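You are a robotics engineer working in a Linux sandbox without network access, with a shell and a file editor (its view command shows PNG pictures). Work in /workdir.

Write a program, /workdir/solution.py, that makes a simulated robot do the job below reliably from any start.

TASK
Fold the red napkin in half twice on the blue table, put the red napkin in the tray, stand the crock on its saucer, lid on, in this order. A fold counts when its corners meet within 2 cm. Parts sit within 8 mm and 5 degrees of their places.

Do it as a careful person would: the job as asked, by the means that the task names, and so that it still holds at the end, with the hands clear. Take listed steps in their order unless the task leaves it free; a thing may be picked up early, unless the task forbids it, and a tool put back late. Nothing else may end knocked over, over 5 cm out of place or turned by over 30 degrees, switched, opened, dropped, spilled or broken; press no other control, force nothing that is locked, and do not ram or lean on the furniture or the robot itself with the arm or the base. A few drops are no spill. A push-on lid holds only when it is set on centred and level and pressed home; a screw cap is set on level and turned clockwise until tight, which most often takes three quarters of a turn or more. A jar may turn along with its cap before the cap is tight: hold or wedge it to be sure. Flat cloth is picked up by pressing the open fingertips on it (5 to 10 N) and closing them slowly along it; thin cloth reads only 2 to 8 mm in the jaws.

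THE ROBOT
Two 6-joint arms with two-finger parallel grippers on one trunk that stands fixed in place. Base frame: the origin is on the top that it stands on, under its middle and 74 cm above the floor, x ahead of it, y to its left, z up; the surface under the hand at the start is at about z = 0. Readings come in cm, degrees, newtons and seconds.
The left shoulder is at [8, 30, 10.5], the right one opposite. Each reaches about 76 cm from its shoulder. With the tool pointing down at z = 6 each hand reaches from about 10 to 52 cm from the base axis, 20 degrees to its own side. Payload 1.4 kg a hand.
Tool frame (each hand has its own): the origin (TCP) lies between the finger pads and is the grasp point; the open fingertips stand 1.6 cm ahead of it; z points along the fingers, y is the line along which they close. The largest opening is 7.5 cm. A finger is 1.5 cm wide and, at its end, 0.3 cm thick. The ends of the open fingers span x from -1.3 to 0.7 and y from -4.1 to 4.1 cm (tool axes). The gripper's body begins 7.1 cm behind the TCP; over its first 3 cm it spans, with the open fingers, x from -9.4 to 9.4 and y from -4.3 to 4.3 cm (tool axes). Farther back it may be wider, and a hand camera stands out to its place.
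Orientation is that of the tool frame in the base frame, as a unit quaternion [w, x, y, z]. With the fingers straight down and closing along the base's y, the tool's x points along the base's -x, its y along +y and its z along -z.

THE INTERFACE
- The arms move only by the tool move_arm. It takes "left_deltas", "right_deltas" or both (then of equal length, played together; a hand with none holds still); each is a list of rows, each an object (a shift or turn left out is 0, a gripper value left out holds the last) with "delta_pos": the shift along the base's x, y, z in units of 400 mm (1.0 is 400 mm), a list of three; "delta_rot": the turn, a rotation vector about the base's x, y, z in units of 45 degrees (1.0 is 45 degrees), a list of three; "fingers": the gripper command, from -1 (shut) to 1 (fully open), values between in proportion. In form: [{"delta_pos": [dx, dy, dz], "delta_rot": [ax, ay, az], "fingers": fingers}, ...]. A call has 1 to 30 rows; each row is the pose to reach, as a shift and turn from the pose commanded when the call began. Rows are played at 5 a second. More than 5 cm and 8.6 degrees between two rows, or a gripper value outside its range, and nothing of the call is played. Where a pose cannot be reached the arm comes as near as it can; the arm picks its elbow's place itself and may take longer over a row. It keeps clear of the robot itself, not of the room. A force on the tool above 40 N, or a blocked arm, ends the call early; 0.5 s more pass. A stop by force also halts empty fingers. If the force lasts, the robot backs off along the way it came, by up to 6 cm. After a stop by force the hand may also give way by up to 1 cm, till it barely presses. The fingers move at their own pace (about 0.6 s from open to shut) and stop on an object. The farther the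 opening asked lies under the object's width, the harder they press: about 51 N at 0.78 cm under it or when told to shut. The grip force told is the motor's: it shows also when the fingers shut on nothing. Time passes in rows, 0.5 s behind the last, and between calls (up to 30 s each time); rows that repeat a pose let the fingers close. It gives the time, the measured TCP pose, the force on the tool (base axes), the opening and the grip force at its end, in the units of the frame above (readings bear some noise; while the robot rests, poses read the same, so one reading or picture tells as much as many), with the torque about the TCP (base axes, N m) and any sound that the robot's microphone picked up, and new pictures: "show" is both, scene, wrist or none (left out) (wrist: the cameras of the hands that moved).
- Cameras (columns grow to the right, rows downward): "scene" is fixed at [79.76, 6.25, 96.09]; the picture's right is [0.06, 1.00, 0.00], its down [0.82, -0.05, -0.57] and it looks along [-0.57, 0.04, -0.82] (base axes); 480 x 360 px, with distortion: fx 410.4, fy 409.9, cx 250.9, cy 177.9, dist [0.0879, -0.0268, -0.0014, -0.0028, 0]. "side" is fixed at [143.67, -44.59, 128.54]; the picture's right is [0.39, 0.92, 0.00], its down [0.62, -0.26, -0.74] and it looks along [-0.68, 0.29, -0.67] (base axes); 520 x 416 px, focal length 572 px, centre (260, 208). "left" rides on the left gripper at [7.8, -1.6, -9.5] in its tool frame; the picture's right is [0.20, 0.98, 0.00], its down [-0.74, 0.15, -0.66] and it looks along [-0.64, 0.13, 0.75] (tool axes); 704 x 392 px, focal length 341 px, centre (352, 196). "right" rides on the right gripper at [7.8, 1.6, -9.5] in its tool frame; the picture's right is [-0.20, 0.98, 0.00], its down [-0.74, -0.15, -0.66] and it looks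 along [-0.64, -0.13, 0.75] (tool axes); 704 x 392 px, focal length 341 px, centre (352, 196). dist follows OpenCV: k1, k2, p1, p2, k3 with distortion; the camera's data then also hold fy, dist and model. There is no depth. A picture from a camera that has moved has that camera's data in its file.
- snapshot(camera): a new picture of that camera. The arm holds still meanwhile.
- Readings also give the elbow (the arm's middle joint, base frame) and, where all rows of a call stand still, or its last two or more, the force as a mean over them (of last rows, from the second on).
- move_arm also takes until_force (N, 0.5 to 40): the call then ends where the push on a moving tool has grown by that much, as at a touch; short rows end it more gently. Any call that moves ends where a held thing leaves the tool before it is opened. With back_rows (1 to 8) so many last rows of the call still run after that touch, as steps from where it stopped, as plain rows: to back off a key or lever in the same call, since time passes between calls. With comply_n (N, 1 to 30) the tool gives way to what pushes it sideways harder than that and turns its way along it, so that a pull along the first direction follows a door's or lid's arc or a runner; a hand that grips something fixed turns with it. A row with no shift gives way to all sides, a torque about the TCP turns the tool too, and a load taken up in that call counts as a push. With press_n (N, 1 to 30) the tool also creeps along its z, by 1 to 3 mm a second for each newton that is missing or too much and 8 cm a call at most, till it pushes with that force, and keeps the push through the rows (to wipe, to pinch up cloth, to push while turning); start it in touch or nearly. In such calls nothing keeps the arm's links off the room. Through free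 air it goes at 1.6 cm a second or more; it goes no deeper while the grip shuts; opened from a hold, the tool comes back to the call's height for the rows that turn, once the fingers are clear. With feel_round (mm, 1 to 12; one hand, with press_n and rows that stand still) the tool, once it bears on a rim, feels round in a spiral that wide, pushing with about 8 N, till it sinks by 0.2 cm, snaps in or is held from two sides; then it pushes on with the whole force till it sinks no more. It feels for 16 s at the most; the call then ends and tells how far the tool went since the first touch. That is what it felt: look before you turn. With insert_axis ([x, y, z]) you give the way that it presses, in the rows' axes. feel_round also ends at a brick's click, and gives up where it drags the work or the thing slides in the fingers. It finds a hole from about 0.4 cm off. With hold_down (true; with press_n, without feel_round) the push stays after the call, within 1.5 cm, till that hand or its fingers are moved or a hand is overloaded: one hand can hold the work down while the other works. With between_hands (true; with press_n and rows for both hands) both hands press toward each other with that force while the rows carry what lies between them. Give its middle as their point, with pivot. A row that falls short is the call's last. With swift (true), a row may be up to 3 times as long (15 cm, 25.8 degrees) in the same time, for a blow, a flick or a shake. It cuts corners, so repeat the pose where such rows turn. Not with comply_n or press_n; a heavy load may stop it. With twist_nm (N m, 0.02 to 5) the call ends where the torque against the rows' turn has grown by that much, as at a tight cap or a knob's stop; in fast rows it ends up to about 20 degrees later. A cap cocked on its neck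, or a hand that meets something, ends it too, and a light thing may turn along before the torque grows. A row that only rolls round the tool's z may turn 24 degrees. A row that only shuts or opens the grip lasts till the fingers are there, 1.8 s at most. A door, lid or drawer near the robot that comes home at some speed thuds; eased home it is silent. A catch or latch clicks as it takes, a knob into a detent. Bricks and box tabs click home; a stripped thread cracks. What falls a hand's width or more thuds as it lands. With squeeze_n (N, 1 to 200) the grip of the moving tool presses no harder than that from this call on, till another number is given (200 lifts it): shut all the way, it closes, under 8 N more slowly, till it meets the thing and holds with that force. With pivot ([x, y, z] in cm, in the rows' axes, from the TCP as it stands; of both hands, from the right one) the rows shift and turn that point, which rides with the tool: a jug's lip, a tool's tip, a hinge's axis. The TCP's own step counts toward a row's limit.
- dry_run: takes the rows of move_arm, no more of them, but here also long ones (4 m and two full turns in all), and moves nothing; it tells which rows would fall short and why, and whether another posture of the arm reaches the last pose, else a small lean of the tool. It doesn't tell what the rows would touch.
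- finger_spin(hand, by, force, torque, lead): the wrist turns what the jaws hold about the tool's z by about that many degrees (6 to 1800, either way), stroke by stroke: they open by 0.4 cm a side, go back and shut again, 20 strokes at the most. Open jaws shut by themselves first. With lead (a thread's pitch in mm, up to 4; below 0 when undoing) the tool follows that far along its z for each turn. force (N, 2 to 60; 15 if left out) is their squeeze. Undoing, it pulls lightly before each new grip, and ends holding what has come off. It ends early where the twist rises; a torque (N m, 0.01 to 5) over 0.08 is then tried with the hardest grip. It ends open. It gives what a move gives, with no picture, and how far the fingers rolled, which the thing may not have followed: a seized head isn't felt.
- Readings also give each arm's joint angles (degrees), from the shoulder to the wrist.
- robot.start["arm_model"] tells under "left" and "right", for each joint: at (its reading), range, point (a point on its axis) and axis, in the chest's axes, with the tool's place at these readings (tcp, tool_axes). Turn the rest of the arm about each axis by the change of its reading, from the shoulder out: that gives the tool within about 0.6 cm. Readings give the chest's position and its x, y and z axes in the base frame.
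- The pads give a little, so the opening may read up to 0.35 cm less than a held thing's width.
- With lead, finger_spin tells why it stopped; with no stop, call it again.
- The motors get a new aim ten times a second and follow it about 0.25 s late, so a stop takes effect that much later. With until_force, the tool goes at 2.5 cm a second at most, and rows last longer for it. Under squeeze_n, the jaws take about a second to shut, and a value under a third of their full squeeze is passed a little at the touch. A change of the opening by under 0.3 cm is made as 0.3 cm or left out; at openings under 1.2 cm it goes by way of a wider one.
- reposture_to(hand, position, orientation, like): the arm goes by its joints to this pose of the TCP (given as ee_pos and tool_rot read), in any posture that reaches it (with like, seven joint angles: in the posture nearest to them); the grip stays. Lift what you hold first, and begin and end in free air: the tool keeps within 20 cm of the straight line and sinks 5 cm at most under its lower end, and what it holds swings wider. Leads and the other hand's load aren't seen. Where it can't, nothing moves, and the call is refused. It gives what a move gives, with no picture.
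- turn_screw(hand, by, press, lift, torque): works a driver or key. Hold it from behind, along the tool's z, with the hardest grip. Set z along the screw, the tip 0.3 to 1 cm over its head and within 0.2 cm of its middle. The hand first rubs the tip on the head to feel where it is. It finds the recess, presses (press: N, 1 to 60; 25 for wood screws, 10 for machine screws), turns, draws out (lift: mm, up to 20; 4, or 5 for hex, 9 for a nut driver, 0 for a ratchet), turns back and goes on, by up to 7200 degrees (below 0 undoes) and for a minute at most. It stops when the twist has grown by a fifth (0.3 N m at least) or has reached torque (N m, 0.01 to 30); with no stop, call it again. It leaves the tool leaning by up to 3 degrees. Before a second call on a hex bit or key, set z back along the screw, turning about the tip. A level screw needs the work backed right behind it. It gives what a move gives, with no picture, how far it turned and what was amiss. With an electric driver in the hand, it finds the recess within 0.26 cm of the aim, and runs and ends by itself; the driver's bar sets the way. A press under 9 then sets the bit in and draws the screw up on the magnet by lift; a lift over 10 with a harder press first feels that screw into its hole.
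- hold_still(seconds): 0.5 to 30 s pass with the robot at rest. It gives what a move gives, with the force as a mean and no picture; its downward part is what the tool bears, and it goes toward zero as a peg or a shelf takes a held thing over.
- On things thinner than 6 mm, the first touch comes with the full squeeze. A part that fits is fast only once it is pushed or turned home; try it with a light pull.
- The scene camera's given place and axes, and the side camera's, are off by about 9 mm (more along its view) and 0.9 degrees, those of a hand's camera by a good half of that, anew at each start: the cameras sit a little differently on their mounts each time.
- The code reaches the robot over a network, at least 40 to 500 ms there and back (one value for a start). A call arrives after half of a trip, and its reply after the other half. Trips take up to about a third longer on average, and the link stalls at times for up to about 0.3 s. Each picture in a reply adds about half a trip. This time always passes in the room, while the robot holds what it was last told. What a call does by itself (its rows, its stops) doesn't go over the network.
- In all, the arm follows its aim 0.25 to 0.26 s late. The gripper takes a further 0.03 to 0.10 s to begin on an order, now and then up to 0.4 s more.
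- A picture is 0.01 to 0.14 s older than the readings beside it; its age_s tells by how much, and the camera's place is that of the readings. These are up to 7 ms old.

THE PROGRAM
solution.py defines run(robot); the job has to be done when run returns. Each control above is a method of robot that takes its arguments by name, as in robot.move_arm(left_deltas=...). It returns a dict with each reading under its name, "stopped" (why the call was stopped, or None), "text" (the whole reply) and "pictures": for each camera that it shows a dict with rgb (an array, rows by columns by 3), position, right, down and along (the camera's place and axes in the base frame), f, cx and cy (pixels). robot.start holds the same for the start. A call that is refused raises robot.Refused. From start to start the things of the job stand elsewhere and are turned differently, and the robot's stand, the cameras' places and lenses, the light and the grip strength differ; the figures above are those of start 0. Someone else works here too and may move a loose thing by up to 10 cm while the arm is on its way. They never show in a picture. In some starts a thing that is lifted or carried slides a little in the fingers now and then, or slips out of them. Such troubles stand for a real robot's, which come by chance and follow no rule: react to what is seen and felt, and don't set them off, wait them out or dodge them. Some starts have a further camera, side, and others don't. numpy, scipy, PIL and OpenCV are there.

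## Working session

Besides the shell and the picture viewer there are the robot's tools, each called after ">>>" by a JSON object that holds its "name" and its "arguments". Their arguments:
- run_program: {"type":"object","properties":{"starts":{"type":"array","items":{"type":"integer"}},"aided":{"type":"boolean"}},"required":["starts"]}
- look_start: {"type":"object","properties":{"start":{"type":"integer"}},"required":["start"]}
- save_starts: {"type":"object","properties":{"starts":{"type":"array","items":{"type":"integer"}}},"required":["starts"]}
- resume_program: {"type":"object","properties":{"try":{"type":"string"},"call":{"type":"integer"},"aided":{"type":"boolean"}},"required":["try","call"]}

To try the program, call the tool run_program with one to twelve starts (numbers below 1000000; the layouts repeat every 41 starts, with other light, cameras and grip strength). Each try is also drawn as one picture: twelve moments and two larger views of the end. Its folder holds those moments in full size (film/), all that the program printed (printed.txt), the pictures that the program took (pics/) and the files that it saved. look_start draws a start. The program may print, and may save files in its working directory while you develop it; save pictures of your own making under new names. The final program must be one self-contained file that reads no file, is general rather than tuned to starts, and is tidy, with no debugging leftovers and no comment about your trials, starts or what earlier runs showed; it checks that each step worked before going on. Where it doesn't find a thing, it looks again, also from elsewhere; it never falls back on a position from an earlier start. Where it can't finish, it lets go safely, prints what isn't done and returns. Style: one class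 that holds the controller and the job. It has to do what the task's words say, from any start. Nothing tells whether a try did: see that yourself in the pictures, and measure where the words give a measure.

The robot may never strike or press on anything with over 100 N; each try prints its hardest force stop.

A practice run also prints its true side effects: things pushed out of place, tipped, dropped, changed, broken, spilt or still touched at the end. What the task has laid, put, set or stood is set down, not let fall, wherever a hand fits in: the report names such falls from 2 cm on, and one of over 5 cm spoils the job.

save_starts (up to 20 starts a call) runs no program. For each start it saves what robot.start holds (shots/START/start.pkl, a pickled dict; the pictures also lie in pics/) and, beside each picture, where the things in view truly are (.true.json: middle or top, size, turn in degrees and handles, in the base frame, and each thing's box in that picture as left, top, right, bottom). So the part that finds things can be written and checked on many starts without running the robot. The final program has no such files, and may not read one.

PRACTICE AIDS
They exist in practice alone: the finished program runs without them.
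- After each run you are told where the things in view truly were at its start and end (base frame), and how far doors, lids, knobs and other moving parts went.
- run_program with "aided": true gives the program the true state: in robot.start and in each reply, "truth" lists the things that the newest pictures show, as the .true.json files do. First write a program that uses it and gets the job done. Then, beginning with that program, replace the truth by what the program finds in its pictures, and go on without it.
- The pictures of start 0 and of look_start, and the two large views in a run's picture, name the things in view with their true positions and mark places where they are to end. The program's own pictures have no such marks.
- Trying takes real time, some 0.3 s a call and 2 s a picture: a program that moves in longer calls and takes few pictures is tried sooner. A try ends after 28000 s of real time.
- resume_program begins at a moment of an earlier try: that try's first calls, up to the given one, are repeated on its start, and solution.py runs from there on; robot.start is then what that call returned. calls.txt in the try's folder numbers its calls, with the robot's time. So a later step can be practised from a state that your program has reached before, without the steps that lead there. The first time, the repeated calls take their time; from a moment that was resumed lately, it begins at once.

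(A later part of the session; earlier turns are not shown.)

```bash
cd /workdir; cat dev/x6.py; cat dev/x7.py; cat dev/dev_tail.py; cat dev/xh.py; cat tmp/mkres.py tmp/rep.py tmp/maps.py tmp/pic.py tmp/zone.py tmp/mv.py
```

```text
def experiment(j):
    j.survey(); j.report_places(); j.plan_zone()
    N, F = j.near, j.far
    k = int(abs(j.truth["red napkin"]["centre"][0]) * 10) % 3
    inset, opening = [(1.0, 4), (1.5, 4), (0.6, 4.5)][k]
    j.log("zone", j.middle, heading(j.axes[:, 0]), N, "pinch", inset, opening)
    lies = lambda: j.truth["red napkin"]["lies_open"]

    def take(h, shape, point, tag, inset=inset):
        picture(j, shape, tag, [point])
        for attempt in range(2):
            s = j.take(h, shape, point, inset + attempt, opening + 1.5 * attempt)
            j.log("TAKE", tag, attempt, point, s, offs(j, h))
            if s is not None:
                return s
        raise Unfinished("pinch")

    def lay2(span):
        turns = {h: j.radial(h, j.at(-5, 14, 0, h)) for h in HANDS}
        here = {h: j.tip(h) for h in HANDS}
        pair = lambda u, z, s: {F: j.at(u, 14 if s < 28 else s / 2, z, F), N: j.at(u, (14 if s < 28 else s / 2) - s, z, F)}
        ways = [{h: vec(*(0.95 * here[h] + 0.05 * here[OTHER[h]])[:2], 16) for h in HANDS}, pair(4, 33, span - 2)]
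        j.carry({h: [w[h] for w in ways] for h in HANDS}, turns)
        span = j.stretch((ways[1][F] + ways[1][N]) / 2, turns, span + 2) + 0.3
        j.log("span", span, offs(j, F), offs(j, N)); j.nap(); j.look("scene")
        deep = 29 if span < 34 else 25
        far = -14 + deep + 9
        while np.linalg.norm(pair(far, 0, span)[F][:2] - BASE[F]) > 66: far -= 1
        j.carry({h: [pair(far, deep + 3, span)[h]] for h in HANDS}, turns, rest=3); j.nap()
        ways = [pair(far - 3, deep - 1, span), pair(-13, 1.5 if span < 32 else 3.5, span)]
        j.carry({h: [w[h] for w in ways] for h in HANDS}, turns, step=3.0); j.nap()
        return span

    j.swing({F: REST[F]})
    shape = j.map_napkin([N], disc(j.places["napkin"], 10))
    c = shape.cells(); c = c[j.clearance(c) > 3]
    take(N, shape, c[np.linalg.norm(c - shape.cells().mean(0), axis=1).argmax()], "heap", 2.0)
    top, end = j.at(2, 24, 40, F), j.at(-4, -20, 9, F)
    here = j.tip(N)
    j.carry({N: [vec(*(0.7 * here + 0.3 * j.middle)[:2], 25), j.at(2, 10, 45, F), top]}, {N: j.radial(N, top)}, rest=3); j.nap()
    j.carry({N: [end]}, {N: tool(heading(top - end) * 0.6 + heading(end[:2] - BASE[N]) * 0.4, 25)}); j.nap()
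    way = unit((top - end)[:2])
    shape = j.map_napkin([F], disc(j.at(0, 5, 0, F), 9), lambda xy: (xy - end[:2]) @ way > 15)
    c = shape.cells()
    a = take(F, shape, c[(c @ way).argmax()], "tip")
    span = np.linalg.norm(a - end)
    for round_ in range(4):
        span = lay2(span)
        j.let_go([N])
        a, axis = j.tip(F)[:2], j.axes[:2, 1]
        shape = j.map_napkin([N], disc(j.at(6, 0, 0, F), 15), lambda xy: (xy - a) @ j.axes[:2, 0] > 12)
        j.log("area", shape.area(), lies())
        if lies() > 0.85:
            picture(j, shape, "flat")
            break
        c = shape.cells() - a
        c = c[np.linalg.norm(c, axis=1) < 30.5]
        p = take(N, shape, a + c[(c @ j.axes[:2, 0]).argmax()], f"side{round_}")
        span = np.linalg.norm(p[:2] - a)
    j.let_go([F]); j.nap()
    shape = j.map_napkin([F, N], disc(j.middle, 19)); box = shape.corners(); picture(j, shape, "end", box)
    j.log("END area", shape.area(), lies(), box.tolist())
    if lies() < 0.9:
        return
    order = lambda box: {(h, u): box[np.argmax((box - box.mean(0)) @ (j.at(u, 1, 0, h) - j.middle)[:2])] for h in HANDS for u in (-1, 1)}
    K = order(box)
    grips = {}
    j.swing(dict(REST))
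    for h in HANDS:
        inward = unit(box.mean(0) - K[h, -1])
        grips[h] = (K[h, -1] + inset * inward, j.stance(h, K[h, -1] + inset * inward, inward, opening))
        j.log("stance", h, grips[h][1][:, 1], grips[h][1][:, 2], inward)
    spots = j.pinch(grips, opening)
    j.log("TAKE fold", spots, offs(j, "left"), offs(j, "right")); j.nap()
    ways = {}
    for h in HANDS:
        goal = K[h, 1] + inset * unit(box.mean(0) - K[h, 1])
        ways[h] = [vec(*(spots[h][:2] + (goal - spots[h][:2]) * s), z) for s, z in ((0.15, 7), (0.4, 12), (0.65, 11), (0.9, 4.5), (1, 1.3))]
    j.carry(ways, {h: grips[h][1] for h in HANDS}, step=2.5)
    j.settle({h: (ways[h][-1] - 1.6 * j.pose(h)[1][:, 2], j.true(h, j.aimed(h))[1]) for h in HANDS}, tries=2)
    j.log("placed", [j.tip(h) for h in HANDS], [w[-1] for w in ways.values()]); j.nap(); j.look("left"); j.look("right")
    j.let_go(HANDS, 3.0); j.nap()
    shape = j.map_napkin([F, N], disc(j.at(7, 0, 0, F), 16)); box = shape.corners(); picture(j, shape, "fold1", box)
    j.log("FOLD1", shape.area(), box.tolist()); j.nap()
    j.swing({F: REST[F]})
    K = order(box)
    a, b = (0.6 * K[h, 1] + 0.4 * K[h, -1] for h in HANDS)
    way = unit(b - a)
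    R = j.stance(N, a + inset * way, way, opening + 1, keen=3)
    spot = j.pinch({N: (a + inset * way, R)}, opening + 1)[N]
    j.log("TAKE fold2", spot, R[:, 1], R[:, 2], j.width(N)); j.nap()
    goal = b - inset * way
    path = [vec(*(spot[:2] + (goal - spot[:2]) * s), z) for s, z in ((0.15, 7), (0.4, 12), (0.65, 11), (0.9, 5), (1, 1.8))]
    j.carry({N: path}, {N: R}, step=2.5)
    j.settle({N: (path[-1] - 1.6 * j.pose(N)[1][:, 2], j.true(N, j.aimed(N))[1])}, tries=2)
    j.log("placed", j.tip(N), path[-1]); j.nap(); j.look("scene")
    j.let_go([N], 3.0); j.nap()
    shape = j.map_napkin([N, F], disc((b + box.mean(0)) / 2, 11)); box = shape.corners(); picture(j, shape, "fold2", box)
    j.log("FOLD2", shape.area(), box.tolist()); j.nap()


def experiment(j):
    k = resume(j)
    N, F = j.near, j.far
    for h in HANDS:
        if j.holds(h): j.let_go([h])
    shape = j.map_napkin([F, N], disc(j.middle, 19)); box = shape.corners(); picture(j, shape, "end", box); j.nap()
    order = lambda box: {(h, u): box[np.argmax((box - box.mean(0)) @ (j.at(u, 1, 0, h) - j.middle)[:2])] for h in HANDS for u in (-1, 1)}
    truth = lambda: np.array(j.truth["red napkin"]["own_corners"])
    box = truth()[:, :2]
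    K = order(box)
    j.swing(dict(REST))
    grips, goals = {}, {}
    opening = (4.5, 6.0)[k % 2]
    for h, variant in zip(HANDS, ((0, 1), (2, 0))[k % 2]):
        ahead, side = unit(K[h, 1] - K[h, -1]), unit(K[OTHER[h], -1] - K[h, -1])
        u, v, across = [(1.2, 1.2, ahead + side), (2.0, 2.0, ahead + side), (1.0, 1.2, ahead)][variant]
        p = K[h, -1] + u * ahead + v * side
        goals[h] = K[h, 1] - u * ahead + v * side
        grips[h] = (p, j.stance(h, p, unit(across), opening, keen=3))
        j.log("stance", h, variant, opening, grips[h][1][:, 1], grips[h][1][:, 2], unit(across))
    spots = j.pinch(grips, opening)
    j.look("left"); j.look("right"); j.look("scene")
    j.log("TAKE fold", spots, offs(j, "left"), offs(j, "right")); j.nap()
    arc = ((0.15, 7), (0.4, 12), (0.65, 11), (0.9, 4.5))
    ways = {h: [vec(*(spots[h][:2] + (goals[h] - spots[h][:2]) * s), z) for s, z in arc + ((1, 1.5),)] for h in HANDS}
    j.carry(ways, {h: grips[h][1] for h in HANDS}, step=2.5)
    j.settle({h: (ways[h][-1] - 1.6 * j.pose(h)[1][:, 2], j.true(h, j.aimed(h))[1]) for h in HANDS}, tries=2)
    j.log("placed", [j.tip(h) for h in HANDS], [w[-1] for w in ways.values()]); j.nap(); j.look("left"); j.look("right")
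    j.let_go(HANDS, 3.0); j.look("left"); j.look("right"); j.nap()
    shape = j.map_napkin([F, N], disc(j.at(7, 0, 0, F), 16)); box = shape.corners(); picture(j, shape, "fold1", box)
    j.log("FOLD1", shape.area(), np.round(box, 1).tolist()); j.nap()
    j.swing({F: REST[F]})
    K = order(box)
    a, b = (0.55 * K[h, 1] + 0.45 * K[h, -1] for h in HANDS)
    way = unit(b - a)
    inset, opening = 1.5, 6.0
    R = j.stance(N, a + inset * way, way, opening, keen=3)
    spot = j.pinch({N: (a + inset * way, R)}, opening)[N]
    j.look(N)
    j.log("TAKE fold2", spot, R[:, 1], R[:, 2], j.width(N)); j.nap()
    goal = b - inset * way
    path = [vec(*(spot[:2] + (goal - spot[:2]) * s), z) for s, z in arc + ((1, 2.0),)]
    j.carry({N: path[:3]}, {N: R}, step=2.5); j.nap(); j.look("scene"); j.look(N)
    j.carry({N: path[3:]}, {N: R}, step=2.0)
    j.settle({N: (path[-1] - 1.6 * j.pose(N)[1][:, 2], j.true(N, j.aimed(N))[1])}, tries=2)
    j.log("placed", j.tip(N), path[-1]); j.nap(); j.look(N)
    j.let_go([N], 3.0); j.nap()
    shape = j.map_napkin([N, F], disc((b + box.mean(0)) / 2, 11)); box = shape.corners(); picture(j, shape, "fold2", box)
    j.log("FOLD2", shape.area(), np.round(box, 1).tolist()); j.nap()


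import pickle, time, traceback
np.set_printoptions(precision=2, suppress=True, linewidth=200)
NAMES = {"saucer": "saucer", "lid": "crock lid", "crock": "soup crock", "tray": "tray", "napkin": "red napkin"}


class Spy:
    """Passes calls on to the robot and notes what comes back."""
    def __init__(self, robot, job):
        self._r, self._j, self.start, self.Refused = robot, job, robot.start, robot.Refused

    def __getattr__(self, name):
        def call(**kw):
            r = getattr(self._r, name)(**kw)
            self._j.note(name, kw, r)
            return r
        return call


class Dev(Job):
    def __init__(self, robot):
        self.truth, self.calls, self.shots, self.t0 = {}, 0, 0, time.time()
        self.logf = open("log.txt", "w")
        self.trace = open("trace.pkl", "wb")
        super().__init__(Spy(robot, self))
        self.calls = -1
        self.note("start", {}, robot.start)

    def note(self, name, kw, r):
        self.calls += 1
        for t in r.get("truth") or []:
            self.truth[t["name"]] = t
        if name not in ("snapshot", "start"):
            extra = [l for l in r["text"].split("\n") if not l.startswith(("left_", "right_", "time", "chest", "left joints", "right joints", "stops so far"))]
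            if extra:
                self.log("   !", name, extra)
            if "left_ee_pos" in r:
                pickle.dump(("move", self.calls, {h: self.aimed(h) for h in HANDS}, {k: v for k, v in r.items() if k not in ("pictures", "text")}), self.trace)

    def log(self, *a):
        print(f"[{self.calls} {self.state['time']:.0f}s]", *a, file=self.logf, flush=True)

    def view(self, name, picture):
        v = super().view(name, picture)
        pickle.dump(("view", self.calls, name, {k: x for k, x in picture.items() if k != "rgb"}, {k: x for k, x in self.state.items() if k not in ("pictures", "text")},
                     {k: x.copy() for k, x in self.errors.items()}, {k: None if x is None else np.array(x) for k, x in self.places.items()}, dict(self.truth)), self.trace)
        self.trace.flush()
        v["call"] = self.calls
        return v

    def say(self, h, tag=""):
        p, R = self.pose(h)
        self.log(tag, h, p, "lag", self.reading(h)[0] - self.aim[h][0], "F", self.state.get(h + "_mean force", self.state[h + "_force"]), "w", self.width(h))

    def nap(self):
        t = self.truth.get("red napkin")
        if t:
            self.log("   nap", t["own_corners"], t["lies_open"], t["top_z"])
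            return np.array(t["own_corners"])

    def report_places(self):
        self.log("errors", self.errors["left"], self.errors["right"])
        if self.truth:
            self.log("place err", *[f"{n} {self.places[n][:2] - self.truth[NAMES[n]]['centre'][:2]}" for n in STUFF], "yaw", self.places["tray"][2])


def run(robot):
    job = Dev(robot)
    try:
        experiment(job)
    except Exception:
        job.log(traceback.format_exc())
        print("EXC")
    job.log("real", round(time.time() - job.t0))

def picture(j, shape, tag, marks=()):
    im = np.dstack([shape.mask * 200 + 30, np.clip(shape.cloth * 20, 0, 255), np.clip(shape.bare * 20, 0, 255)]).astype(np.uint8)
    im = cv2.resize(im, None, fx=1.5, fy=1.5)
    px = lambda p: tuple(int(x) for x in ((np.array(p[:2]) - shape.xy[0, 0]) / CELL * 1.5)[::-1])
    t = j.truth.get("red napkin")
    for c in t["own_corners"] if t else []:
        cv2.circle(im, px(c), 4, (255, 255, 0), 1)
    for m in marks:
        cv2.drawMarker(im, px(m), (255, 255, 255), cv2.MARKER_CROSS, 9)
    im = im[::-1, ::-1].copy()
    cv2.putText(im, f"{j.calls} {tag}", (4, 16), 0, 0.6, (255, 255, 255))
    cv2.imwrite(f"map_{j.calls:03d}.png", im[..., ::-1])


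def offs(j, h):
    C = np.array(j.truth["red napkin"]["own_corners"])
    d = np.linalg.norm(C - j.tip(h), axis=1)
    return f"{h} w {j.width(h)} corner {d.argmin()} at {d.min():.1f}"



def disc(c, r):
    return outline("saucer", c) * [r / 7, r / 7, 0] + vec(*c[:2], 0) * (1 - r / 7)



def disc(c, r):
    return outline("saucer", c) * [r / 7, r / 7, 0] + vec(*c[:2], 0) * (1 - r / 7)


def resume(j):
    import base64, zlib
    key = min(RESUME, key=lambda k: abs(k[0] - j.state["time"]) + abs(k[1] - j.state["left_ee_pos"][0]))
    d = RESUME[key]
    j.errors = {k: np.array(v) for k, v in d["errors"].items()}
    j.places = {k: None if v is None else np.array(v) for k, v in d["places"].items()}
    j.aim = {h: forward(h, np.array(q)) for h, q in d["aim"].items()}
    j.jaws = {h: 0.0 if j.width(h) < 1.2 else j.width(h) for h in HANDS}
    for k, v in d["zone"].items():
        setattr(j, k, np.array(v) if isinstance(v, list) else v)
    if d["top"]:
        j.top = np.frombuffer(zlib.decompress(base64.b64decode(d["top"])), np.uint8).reshape(MAP_SHAPE).copy()
    j.log("resume", d["name"], d["k"])
    return d["k"]
"""mkres.py run:call ... -> dev/res.py with what the program knew at those moments"""
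import sys,re,base64,zlib
exec(open('/workdir/tmp/rep.py').read())
out={}
for k,arg in enumerate(sys.argv[1:]):
    run,call=arg.split(':'); call=int(call); T=trace(run)
    v=[t for t in T if t[0]=='view' and t[1]<=call][-1]; m=[t for t in T if t[0]=='move' and t[1]==call][0]
    z=[t for t in T if t[0]=='zone' and t[1]<=call]
    if z: zone=z[-1][2]
    else:
        l=[l for l in open(f'/workdir/runs/{run}/log.txt') if ' zone ' in l][0]; g=re.search(r'zone \[(.*)\] ([-\d.]+) (\w+)',l)
        zone=dict(middle=vec(*map(float,g[1].split())),axes=turn(UP,float(g[2])),near=g[3],far=OTHER[g[3]])
    L=lambda d:{k:(x.tolist() if hasattr(x,'tolist') else x) for k,x in d.items()}
    top=zone.pop('top',None)
    out[(round(m[3]['time'],1),round(m[3]['left_ee_pos'][0]))]=dict(k=k,name=arg,errors=L(v[5]),places=L(v[6]),aim=L(m[2]),zone=L(zone),top=None if top is None else base64.b64encode(zlib.compress(top.tobytes())).decode())
open('/workdir/dev/res.py','w').write('\nRESUME = '+repr(out)+'\n')
import json,glob,pickle,sys,os
open('/workdir/tmp/all.py','w').write(''.join(open(_f).read() for _f in sorted(glob.glob('/workdir/dev/p[0-9]*.py')))); exec(compile(open('/workdir/tmp/all.py').read(),'/workdir/tmp/all.py','exec'))
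np.set_printoptions(precision=2,suppress=True,linewidth=200)
NAMES = {"saucer": "saucer", "lid": "crock lid", "crock": "soup crock", "tray": "tray", "napkin": "red napkin"}
def things(s):
    T={}
    for f in glob.glob(f'/workdir/shots/{s}/pics/*.true.json') or glob.glob(f'/workdir/shots/{s%41}/pics/*.true.json'):
        for t in json.load(open(f))['things']: T[t['name']]=t
    return T
class FakeRobot:
    def __init__(s,start): s.start=start
def trace(run):
    out=[]
    with open(f'/workdir/runs/{run}/trace.pkl','rb') as f:
        while True:
            try: out.append(pickle.load(f))
            except Exception: return out
def replay(run,calls=None,fresh=False):
    """job, views as they were (or with zero errors when fresh)"""
    tr=[t for t in trace(run) if t[0]=='view']; j=Job(FakeRobot(tr[0][4])); V=[]
    files={n:iter(sorted(glob.glob(f'/workdir/runs/{run}/pics/*_{n}.png'),key=lambda f:int(f.split('/')[-1].split('_')[0]))) for n in ('left','right','scene','side')}
    for _,call,name,pic,state,errors,places,truth in tr:
        f=next(files[name])
        if calls is not None and call not in calls: continue
        j.state=state
        if not fresh: j.errors=errors; j.places=places
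        v=j.view(name,dict(pic,rgb=cv2.imread(f)[...,::-1].copy())); v['call']=call; v['truth']=truth; v['places']=places; V.append(v)
    return j,V
def montage(ims,cols,scale=1,out='/workdir/tmp/m.png'):
    ims=[cv2.resize(i,None,fx=scale,fy=scale,interpolation=cv2.INTER_AREA if scale<1 else cv2.INTER_CUBIC) for i in ims]
    H=max(i.shape[0] for i in ims);W=max(i.shape[1] for i in ims); M=np.zeros((-(-len(ims)//cols)*H,cols*W,3),np.uint8)
    for k,i in enumerate(ims): M[k//cols*H:k//cols*H+i.shape[0],k%cols*W:k%cols*W+i.shape[1]]=i if i.ndim==3 else i[...,None]
    cv2.imwrite(out,M[...,::-1])
import sys,glob,cv2,numpy as np
run=sys.argv[1]; rows=[]
S=int(sys.argv[2])
for s in sys.argv[3:]:
    ims=[cv2.resize(cv2.imread(f)[60:420,60:420],(S,S),interpolation=cv2.INTER_AREA) for f in sorted(glob.glob(f'/workdir/runs/{run}_start{s}/map_*.png'))]
    for i,f in zip(ims,sorted(glob.glob(f'/workdir/runs/{run}_start{s}/map_*.png'))): cv2.putText(i,s+':'+f[-7:-4],(3,12),0,.45,(255,255,255))
    rows.append(ims)
n=max(len(r) for r in rows)
cv2.imwrite('/workdir/tmp/m.png',np.vstack([np.hstack(r+[np.zeros((S,S,3),np.uint8)]*(n-len(r))) for r in rows]))
import sys
exec(open('/workdir/tmp/rep.py').read())
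# pic.py cols scale run:call,call ...
ims=[]
for arg in sys.argv[3:]:
    run,calls=arg.split(':'); calls=[int(c) for c in calls.split(',')]
    tr=[t for t in trace(run) if t[0]=='view']
    files={n:iter(sorted(glob.glob(f'/workdir/runs/{run}/pics/*_{n}.png'),key=lambda f:int(f.split('/')[-1].split('_')[0]))) for n in ('left','right','scene','side')}
    for t in tr:
        f=next(files[t[2]])
        if t[1] in calls:
            im=cv2.imread(f)[...,::-1].copy(); cv2.putText(im,f'{run[9:]}:{t[1]} {t[2]}',(5,22),0,.7,(255,255,0),2); ims.append(im)
montage(ims,int(sys.argv[1]),float(sys.argv[2]))
exec(open('/workdir/tmp/rep.py').read())
def fake(s):
    T=things(s); st=pickle.load(open('/workdir/shots/0/start.pkl','rb')); j=Job(FakeRobot(st))
    for n in RIMS: j.places[n]=vec(*T[NAMES[n]]['centre'][:2])
    j.places['tray']=vec(*T['tray']['centre'][:2],T['tray']['yaw'],-0.5)
    t=[v for k,v in T.items() if 'table' in k][0]; xy=plane(MAP_ORIGIN,MAP_STEP,MAP_SHAPE,0)[...,:2]
    c=t.get('centre') or t.get('top'); loc=np.abs((xy-c[:2])@turn(UP,t['yaw'])[:2,:2]); j.top=((loc[...,0]<69)&(loc[...,1]<36.5)).astype(np.uint8)
    return j,T
if __name__=='__main__':
  for s in map(int,sys.argv[1:]):
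    try: j,T=fake(s)
    except Exception as e: print(s,'-',e); continue
    j.plan_zone()
    sq=np.array([j.at(u,v,0,'left')[:2] for u in np.linspace(-15.6,15.6,17) for v in np.linspace(-15.6,15.6,17)])
    print(s,j.middle[:2],round(heading(j.axes[:,0])),j.near[0],'far',[round(np.linalg.norm(j.at(14,14,0,h)[:2]-BASE[h])) for h in HANDS],'near',[round(np.linalg.norm(j.at(-14,14,0,h)[:2]-BASE[h])) for h in HANDS],*[f'{n[:3]} {distance_to(n,j.places[n],sq).min():.1f}' for n in STUFF], 'lid',j.places['lid'] if distance_to('lid',j.places['lid'],sq).min()<2.5 else '')
import sys
exec(open('/workdir/tmp/rep.py').read())
run,a,b=sys.argv[1],int(sys.argv[2]),int(sys.argv[3]); hands=sys.argv[4:] or HANDS
T=trace(run); j=None
for t in T:
    if t[0]=='view':
        j=j or Job(FakeRobot(t[4])); j.errors=t[5]
    elif a<=t[1]<=b:
        j.state=t[3]
        for h in hands:
            p,R=j.true(h,t[2][h])
            print(t[1],h,'tip',j.tip(h),'aim',p+1.6*R[:,2],'F',t[3][h+'_force'],'w',j.width(h),'q',np.round(j.angles(h)),'z',j.pose(h)[1][:,2], (t[3]['stopped'] or '')[:20])
```

View /workdir/start0/pics/000_scene.png

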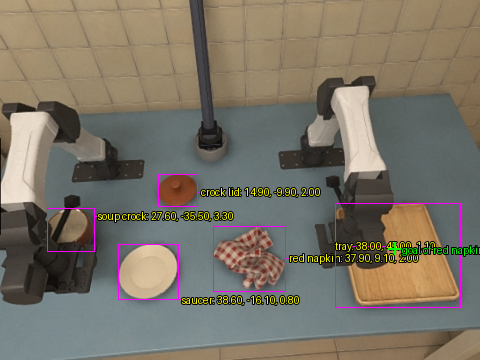

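View /workdir/start0/pics/000_side.png

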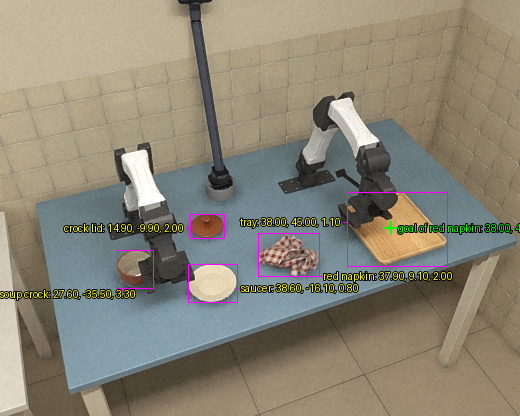

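```bash
cd /workdir; cat runs/013_start5/log.txt | cut -c1-260; cat runs/012_start5/log.txt | cut -c1-260; ls runs/013_start5 runs/013_start5/film; cat runs/011_start5/log.txt | cut -c1-220
```

```text
[0 159s] resume 011_start5:80 1
[5 166s]    nap [[51.8, -6.8, 0.1], [21.9, -3.6, 0.9], [22.3, 25.5, 0.5], [53.5, 24.8, 0.1]] 0.98 1.0
[6 171s] stance left 2 6.0 [ 1.   -0.02  0.  ] [ 0.  0. -1.] [ 1.   -0.02]
[6 171s] stance right 0 6.0 [-0.75 -0.66  0.  ] [ 0.  0. -1.] [0.75 0.66]
[15 188s] TAKE fold {'left': array([24.06, 24.12, -0.07]), 'right': array([24.19, -1.6 ,  0.39])} left w 0.22 corner 2 at 1.4 right w 0.26 corner 1 at 0.2
[15 188s]    nap [[51.0, -6.3, 0.1], [23.3, -2.5, 2.2], [23.5, 25.7, 2.6], [51.2, 25.1, 0.1]] 0.92 4.0
[18 197s] placed [array([52.57, 23.13,  1.21]), array([51.79, -4.46,  1.32])] [array([52.48, 23.62,  1.5 ]), array([50.62, -5.47,  1.5 ])]
[18 197s]    nap [[55.3, -6.4, 0.1], [51.5, -4.4, 1.6], [52.7, 24.4, 1.4], [50.2, 24.5, 0.1]] 0.44 3.0
[25 203s]    nap [[55.3, -6.3, 0.1], [49.2, -5.5, 0.7], [52.2, 24.3, 0.5], [50.1, 24.6, 0.1]] 0.45 2.0
[30 212s] FOLD1 437.0 [[37.8, 23.0], [42.7, -9.3], [55.0, -7.0], [52.8, 24.7]]
[30 212s]    nap [[55.3, -6.3, 0.1], [49.2, -5.5, 0.7], [52.2, 24.3, 0.5], [50.1, 24.6, 0.1]] 0.45 2.0
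[38 228s] TAKE fold2 [46.21 22.31 -0.08] [-0.11  0.99  0.  ] [ 0.  0. -1.] 0.29
[38 228s]    nap [[55.0, -4.0, 0.1], [49.1, -2.8, 0.7], [52.7, 26.9, 3.1], [49.9, 23.6, 2.7]] 0.43 5.0
[39 232s]    nap [[55.0, -4.0, 0.1], [49.0, -2.9, 0.6], [53.8, 7.9, 13.1], [51.8, 5.0, 12.0]] 0.23 14.1
[44 238s] placed [49.54 -6.66  2.02] [49.3  -6.56  2.  ]
[44 238s]    nap [[55.2, -4.5, 0.1], [49.7, -4.6, 0.3], [54.7, -2.1, 3.1], [53.4, -5.2, 2.5]] 0.21 4.7
[48 244s]    nap [[55.2, -4.5, 0.1], [49.6, -4.6, 0.3], [58.0, -9.2, -2.6], [54.0, -8.6, 2.0]] 0.27 3.0
[53 250s] FOLD2 302.3125 [[40.4, 7.1], [42.7, -11.0], [61.9, -10.2], [55.7, 7.7]]
[53 250s]    nap [[55.2, -4.5, 0.1], [49.6, -4.6, 0.3], [58.0, -9.2, -2.6], [54.0, -8.6, 2.0]] 0.27 3.0
[53 250s] real 296
[0 165s] resume 011_start5:83 0
[5 170s]    nap [[51.8, -6.8, 0.1], [21.9, -3.6, 0.9], [22.3, 25.5, 0.5], [53.5, 24.8, 0.1]] 0.98 1.0
[6 174s] stance left 0 4.5 [-0.69  0.72  0.  ] [ 0.  0. -1.] [ 0.69 -0.72]
[6 174s] stance right 1 4.5 [-0.75 -0.66  0.  ] [ 0.  0. -1.] [0.75 0.66]
[15 196s] TAKE fold {'left': array([23.88, 23.69, -0.06]), 'right': array([24.72, -0.86,  0.39])} left w 0.19 corner 2 at 0.3 right w 0.26 corner 1 at 0.4
[15 196s]    nap [[50.9, -6.4, 0.1], [24.1, -1.5, 1.7], [23.3, 24.1, 2.4], [51.5, 24.9, 0.1]] 0.92 4.0
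[18 205s] placed [array([52.14, 23.11,  1.51]), array([50.7 , -3.56,  1.46])] [array([52.28, 23.63,  1.5 ]), array([49.84, -4.59,  1.5 ])]
[18 205s]    nap [[54.5, -6.5, 0.1], [50.6, -3.4, 1.2], [52.4, 23.0, 1.6], [50.2, 24.5, 0.1]] 0.43 2.8
[25 212s]    nap [[54.5, -6.4, 0.1], [49.8, -3.5, 0.2], [51.5, 24.3, 1.9], [50.1, 24.6, 0.1]] 0.44 2.4
[32 224s] FOLD1 443.1875 [[37.4, 23.1], [41.6, -8.9], [53.7, -7.4], [53.2, 24.9]]
[32 224s]    nap [[54.5, -6.4, 0.1], [49.8, -3.5, 0.2], [51.5, 24.3, 1.9], [50.1, 24.6, 0.1]] 0.44 2.4
[39 242s] TAKE fold2 [46.35 22.17 -0.11] [-0.07  1.    0.  ] [ 0.  0. -1.] 0.42
[39 242s]    nap [[54.4, -4.7, 0.1], [49.5, -1.6, 0.2], [51.6, 23.4, 6.1], [49.9, 23.6, 2.8]] 0.4 6.1
[40 246s]    nap [[54.4, -4.7, 0.1], [49.5, -1.7, 0.2], [50.4, 3.3, 14.6], [50.9, 4.9, 12.2]] 0.22 15.2
[45 252s] placed [48.23 -6.67  1.87] [48.15 -6.57  2.  ]
[45 252s]    nap [[54.7, -5.4, 0.1], [50.1, -2.5, 0.2], [51.4, -6.6, 5.1], [52.2, -5.4, 2.4]] 0.19 5.4
[49 258s]    nap [[54.7, -5.4, 0.1], [50.1, -2.4, 0.2], [52.8, -10.2, 0.3], [52.6, -9.7, 1.2]] 0.24 3.3
[54 264s] FOLD2 258.25 [[40.5, -10.0], [56.6, -10.4], [56.8, 6.5], [39.9, 8.1]]
[54 264s]    nap [[54.7, -5.4, 0.1], [50.1, -2.4, 0.2], [52.8, -10.2, 0.3], [52.6, -9.7, 1.2]] 0.24 3.3
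[54 264s] real 402
runs/013_start5:
calls.txt
film
film.png
log.txt
map_005.png
map_030.png
map_053.png
pics
printed.txt
solution.py
trace.pkl

runs/013_start5/film:
00_0s.png
01_19s.png
02_36s.png
03_62s.png
04_82s.png
05_102s.png
06_122s.png
07_146s.png
08_171s.png
09_208s.png
10_232s.png
11_251s.png
[21 36s] errors [ 0.26  0.12 -0.08  1.77 -1.26  3.42  0.13 -0.37 -0.12  0.16 -0.29 -0.07  0.01 -0.05 -0.11] [-0.06  0.12  0.01 -2.44  0.36  0.08 -0.19  0.27 -0.44 -0.05 -0.44 -0.14 -0.06  0.04  0.09]
[21 36s] place err saucer [-0.16  0.02] lid [-0.19 -0.02] crock [0.11 0.06] tray [-0.32 -0.07] yaw 0.19097296490395915
[21 36s] zone [38.5 10.5  0. ] 0.0 left pinch 1.0 4
[35 64s] TAKE heap 0 [21.5   6.25] [22.58  8.36  0.14] left w 0.22 corner 3 at 4.9
[36 69s]    nap [[42.3, -13.3, 20.1], [37.0, -8.3, 4.3], [45.1, -10.3, 15.5], [40.0, -14.0, 44.1]] 0.13 44.3
[37 72s]    nap [[35.0, 13.7, 1.3], [35.5, 0.4, 0.5], [40.2, 13.3, 0.1], [37.2, 27.3, 12.1]] 0.36 12.9
[48 97s] TAKE tip 0 [35.75  0.75] [35.5   2.13  0.39] right w 0.19 corner 1 at 0.4
[50 102s]    stretch 31.66190431411228 31.1 [[0.0, 0.0, -0.4], [1.3, 2.8, -2.4]] [0.22, 0.19]
[51 103s]    stretch 36.16190431411228 34.8 [[2.8, -3.1, 1.2], [-5.5, -0.2, -9.6]] [0.22, 0.19]
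[52 105s]    stretch 40.66190431411228 36.9 [[0.6, -5.6, 0.0], [3.1, 6.5, 3.1]] [0.22, 0.19]
[52 105s] span 37.15602302567724 right w 0.19 corner 1 at 0.8 left w 0.22 corner 3 at 4.7
[52 105s]    nap [[47.6, 9.3, 27.8], [41.7, -8.3, 33.2], [45.2, 11.2, 15.0], [45.4, 28.2, 36.4]] 0.28 37.1
[54 108s]    nap [[64.2, 11.2, 19.0], [56.8, -7.4, 28.4], [62.1, 11.3, 9.8], [60.1, 27.4, 32.0]] 0.27 32.4
[55 112s]    nap [[35.6, 12.0, 0.1], [25.5, -7.3, 3.9], [44.1, 12.5, 1.3], [29.6, 26.3, 5.4]] 0.46 6.7
[60 117s] area 603.75 0.57
[66 130s] TAKE side0 0 [44. 11.] [43.05 11.1  -0.04] left w 0.16 corner 2 at 2.2
[68 136s]    stretch 26.955620010401432 26.0 [[-1.3, -1.4, -2.3], [-7.7, -3.7, -10.9]] [0.16, 0.19]
[69 138s]    stretch 31.455620010401432 26.9 [[-4.3, -4.7, -6.3], [-0.9, 4.3, -2.7]] [0.16, 0.19]
[69 138s] span 27.190087960053166 right w 0.19 corner 1 at 0.8 left w 0.16 corner 2 at 2.6
[69 138s]    nap [[41.5, -5.6, 3.6], [41.4, -5.7, 33.3], [40.3, 21.7, 35.0], [40.8, 23.7, 4.6]] 0.06 35.5
[71 142s]    nap [[60.3, -3.8, 2.3], [61.2, -3.3, 31.6], [59.6, 22.9, 32.4], [60.4, 26.7, 3.7]] 0.09 34.0
[72 146s]    nap [[51.9, -6.7, 0.1], [25.8, -3.1, 2.5], [24.8, 23.4, 3.7], [53.6, 24.9, 0.1]] 0.85 3.7
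[77 151s] area 891.375 0.88
[79 156s]    nap [[51.8, -6.8, 0.1], [21.9, -3.6, 0.9], [22.3, 25.5, 0.5], [53.5, 24.8, 0.1]] 0.98 1.0
[84 165s] END area 967.1875 0.98 [[21.01964001226183, -5.262979909271059], [51.8528213899531, -7.055607900175038], [53.127661060308554, 24.809001928863047], [22.273523897645514, 25.666060911209392]]
[85 169s] stance left [-0.68  0.74  0.  ] [ 0.  0. -1.] [ 0.68 -0.74]
[85 169s] stance right [0.3  0.95 0.  ] [ 0.  0. -1.] [0.74 0.68]
[89 174s]    ! move_arm ['stops so far: 1, the hardest at 40 N', 'stopped in row 1 (left hand): the force on the tool passed its limit at 40 N (the readings are from after the stop); the commanded pose is now the measure
[90 176s]    ! move_arm ['stops so far: 1, the hardest at 40 N']
[91 178s]    ! move_arm ['stops so far: 1, the hardest at 40 N']
[91 180s] TAKE fold {'left': array([22.96, 24.69,  0.04]), 'right': array([21.77, -4.38,  0.46])} left w 0.0 corner 2 at 3.3 right w 0.0 corner 1 at 2.9
[91 180s]    nap [[51.6, -6.5, 0.1], [21.3, -4.2, 0.8], [23.0, 24.7, 0.1], [53.0, 25.0, 0.1]] 0.98 0.8
[92 180s]    ! move_arm ['stops so far: 1, the hardest at 40 N']
[93 184s]    ! move_arm ['stops so far: 1, the hardest at 40 N']
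[94 185s]    ! move_arm ['stops so far: 1, the hardest at 40 N']
[94 186s] placed [array([52.31, 24.07,  1.17]), array([51.36, -6.33,  1.24])] [array([52.4 , 24.12,  1.3 ]), array([51.19, -6.31,  1.3 ])]
[94 186s]    nap [[51.6, -6.5, 0.1], [21.3, -4.2, 0.8], [23.0, 24.7, 0.1], [53.0, 25.0, 0.1]] 0.98 0.8
[97 186s]    ! move_arm ['stops so far: 1, the hardest at 40 N']
[98 190s]    ! move_arm ['stops so far: 1, the hardest at 40 N']
[98 191s]    nap [[51.6, -6.5, 0.1], [21.3, -4.2, 0.8], [23.0, 24.7, 0.1], [53.0, 25.0, 0.1]] 0.98 0.8
[99 191s]    ! move_arm ['stops so far: 1, the hardest at 40 N']
[102 193s]    ! move_arm ['stops so far: 1, the hardest at 40 N']
[104 198s]    ! move_arm ['stops so far: 1, the hardest at 40 N']
[106 202s]    ! move_arm ['stops so far: 1, the hardest at 40 N']
[107 207s] FOLD1 976.3125 [[20.19134323242287, -5.383257404278683], [51.84895936145366, -6.205534440236915], [53.003329250533, 24.96261279092184], [21.76493949257214, 25.77400581880184]]
[107 207s]    nap [[51.6, -6.5, 0.1], [21.3, -4.2, 0.8], [23.0, 24.7, 0.1], [53.0, 25.0, 0.1]] 0.98 0.8
[108 207s]    ! move_arm ['stops so far: 1, the hardest at 40 N']
[109 212s]    ! move_arm ['stops so far: 1, the hardest at 40 N']
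[110 214s]    ! move_arm ['stops so far: 1, the hardest at 40 N']
[111 216s]    ! move_arm ['stops so far: 1, the hardest at 40 N']
[112 217s]    ! move_arm ['stops so far: 1, the hardest at 40 N']
[113 218s]    ! move_arm ['stops so far: 1, the hardest at 40 N']
[114 221s]    ! move_arm ['stops so far: 1, the hardest at 40 N']
[114 222s] TAKE fold2 [40.42 24.09 -0.12] [0.04 1.   0.  ] [ 0.  0. -1.] 0.19
[114 222s]    nap [[52.0, -4.3, 0.1], [21.9, -2.7, 0.8], [22.0, 27.8, 0.1], [51.5, 27.3, 0.1]] 0.94 3.6
[115 222s]    ! move_arm ['stops so far: 1, the hardest at 40 N']
[116 227s]    ! move_arm ['stops so far: 1, the hardest at 40 N']
[117 228s]    ! move_arm ['stops so far: 1, the hardest at 40 N']
[117 229s] placed [39.26 -4.95  2.05] [39.23 -4.88  1.8 ]
[117 229s]    nap [[52.2, -4.5, 0.1], [21.9, -2.8, 0.8], [29.8, 8.4, 0.8], [42.2, 3.0, 0.5]] 0.44 3.5
[119 229s]    ! move_arm ['stops so far: 1, the hardest at 40 N']
[120 231s]    ! move_arm ['stops so far: 1, the hardest at 40 N']
[120 233s]    nap [[52.2, -4.5, 0.1], [21.9, -2.8, 0.8], [29.7, 8.4, 0.8], [42.2, 3.0, 0.5]] 0.45 3.0
[121 233s]    ! move_arm ['stops so far: 1, the hardest at 40 N']
[124 235s]    ! move_arm ['stops so far: 1, the hardest at 40 N']
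[126 240s]    ! move_arm ['stops so far: 1, the hardest at 40 N']
[127 244s] FOLD2 443.125 [[21.531183708977547, 10.04767631608534], [20.171544293533902, -9.914041418769884], [52.12045797094573, -4.105147319049978], [52.13918314979637, 8.716889637858035]]
[127 244s]    nap [[52.2, -4.5, 0.1], [21.9, -2.8, 0.8], [29.7, 8.4, 0.8], [42.2, 3.0, 0.5]] 0.45 3.0
[127 244s] real 841
```

```bash
cd /workdir; rm -f tmp/m.png; python3 tmp/maps.py 011 170 0 1 2 3 4 5 11 13 18 21 22 34
```

```text
(no output)
```

View /workdir/tmp/m.png

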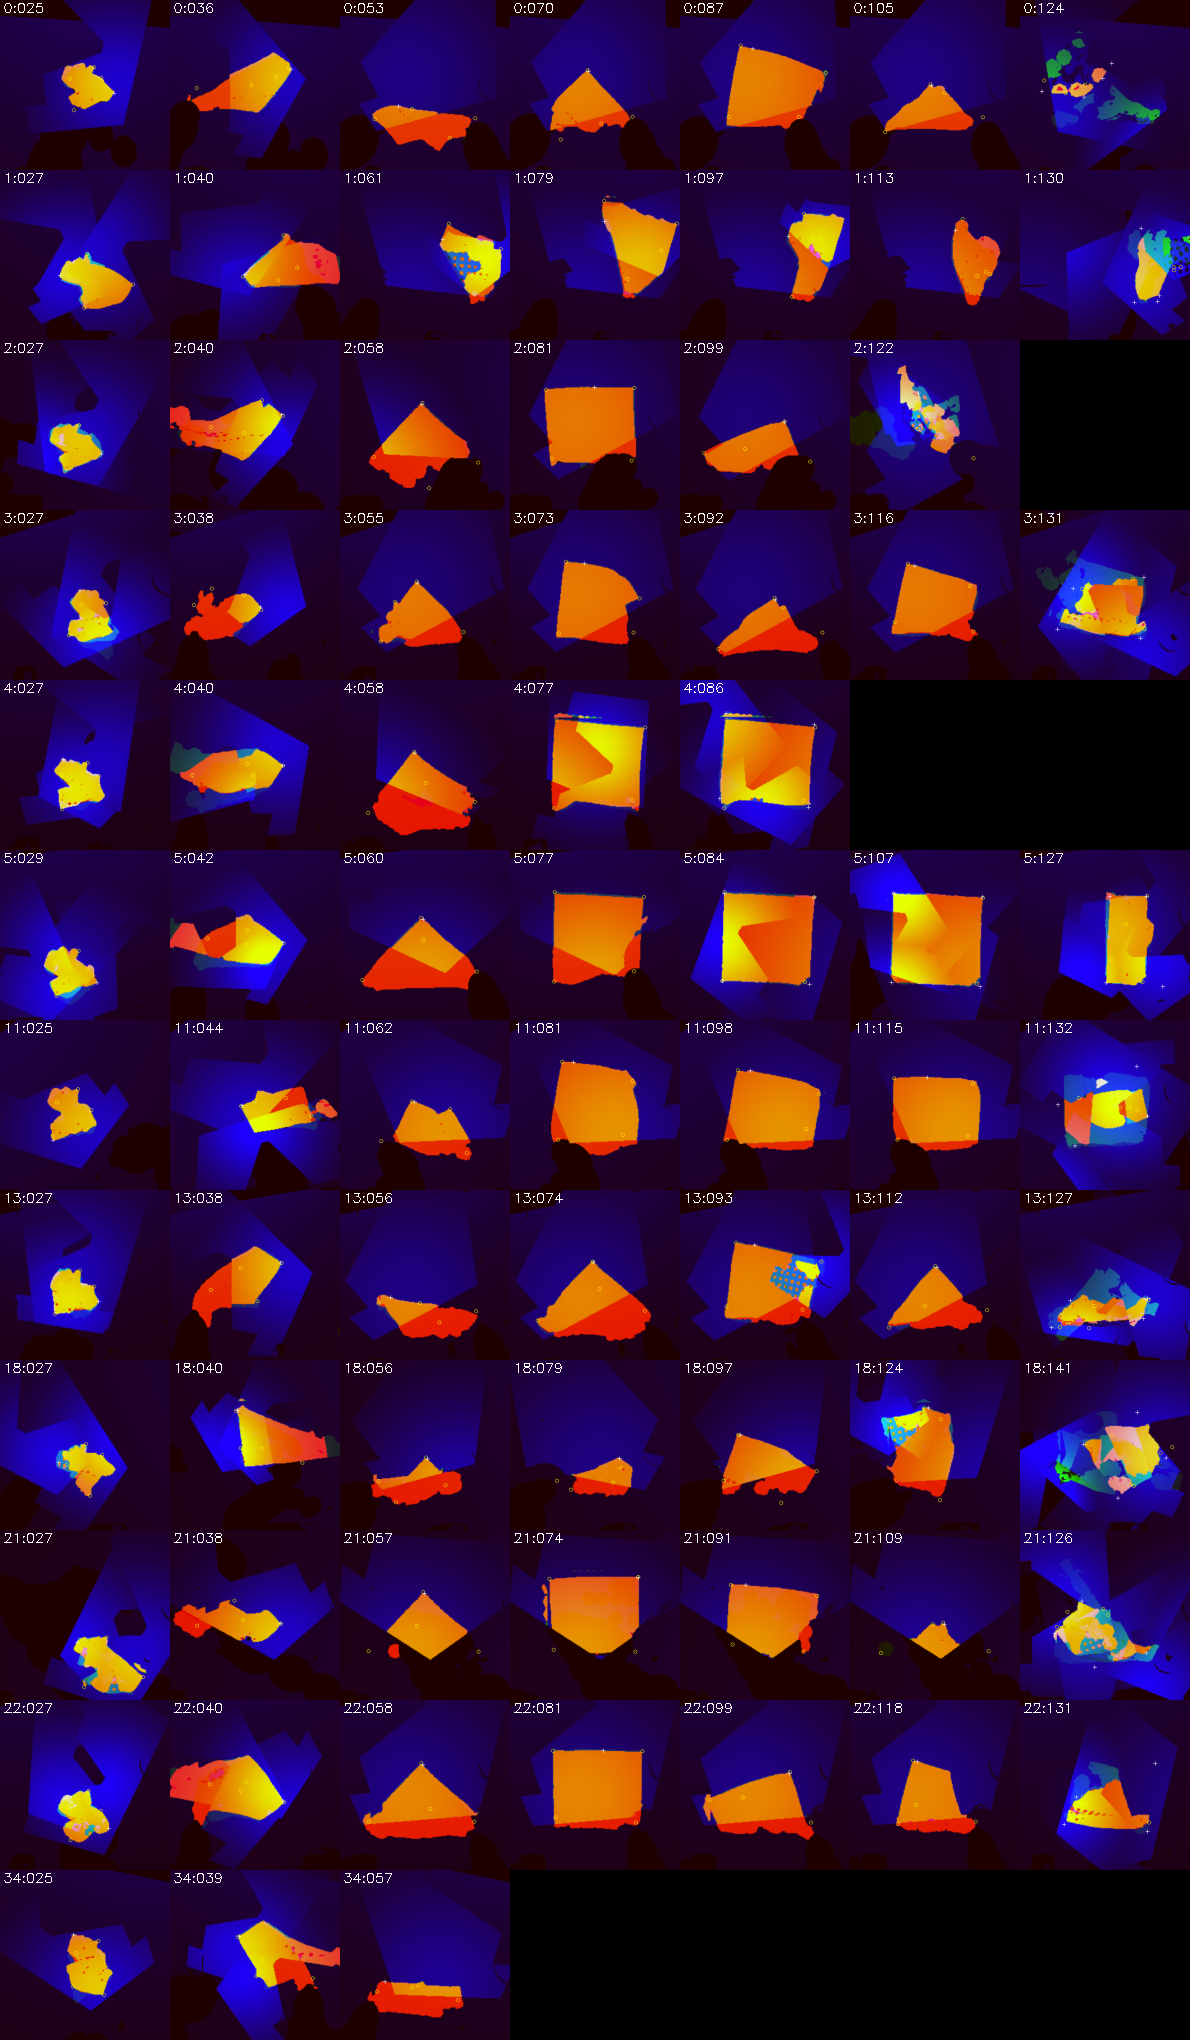

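```bash
cd /workdir; rm -f tmp/m.png; python3 tmp/pic.py 2 0.9 011_start5:81,82,83,84 012_start5:27,28,29,30,31,32,51,52,53,54
```

```text
(no output)
```

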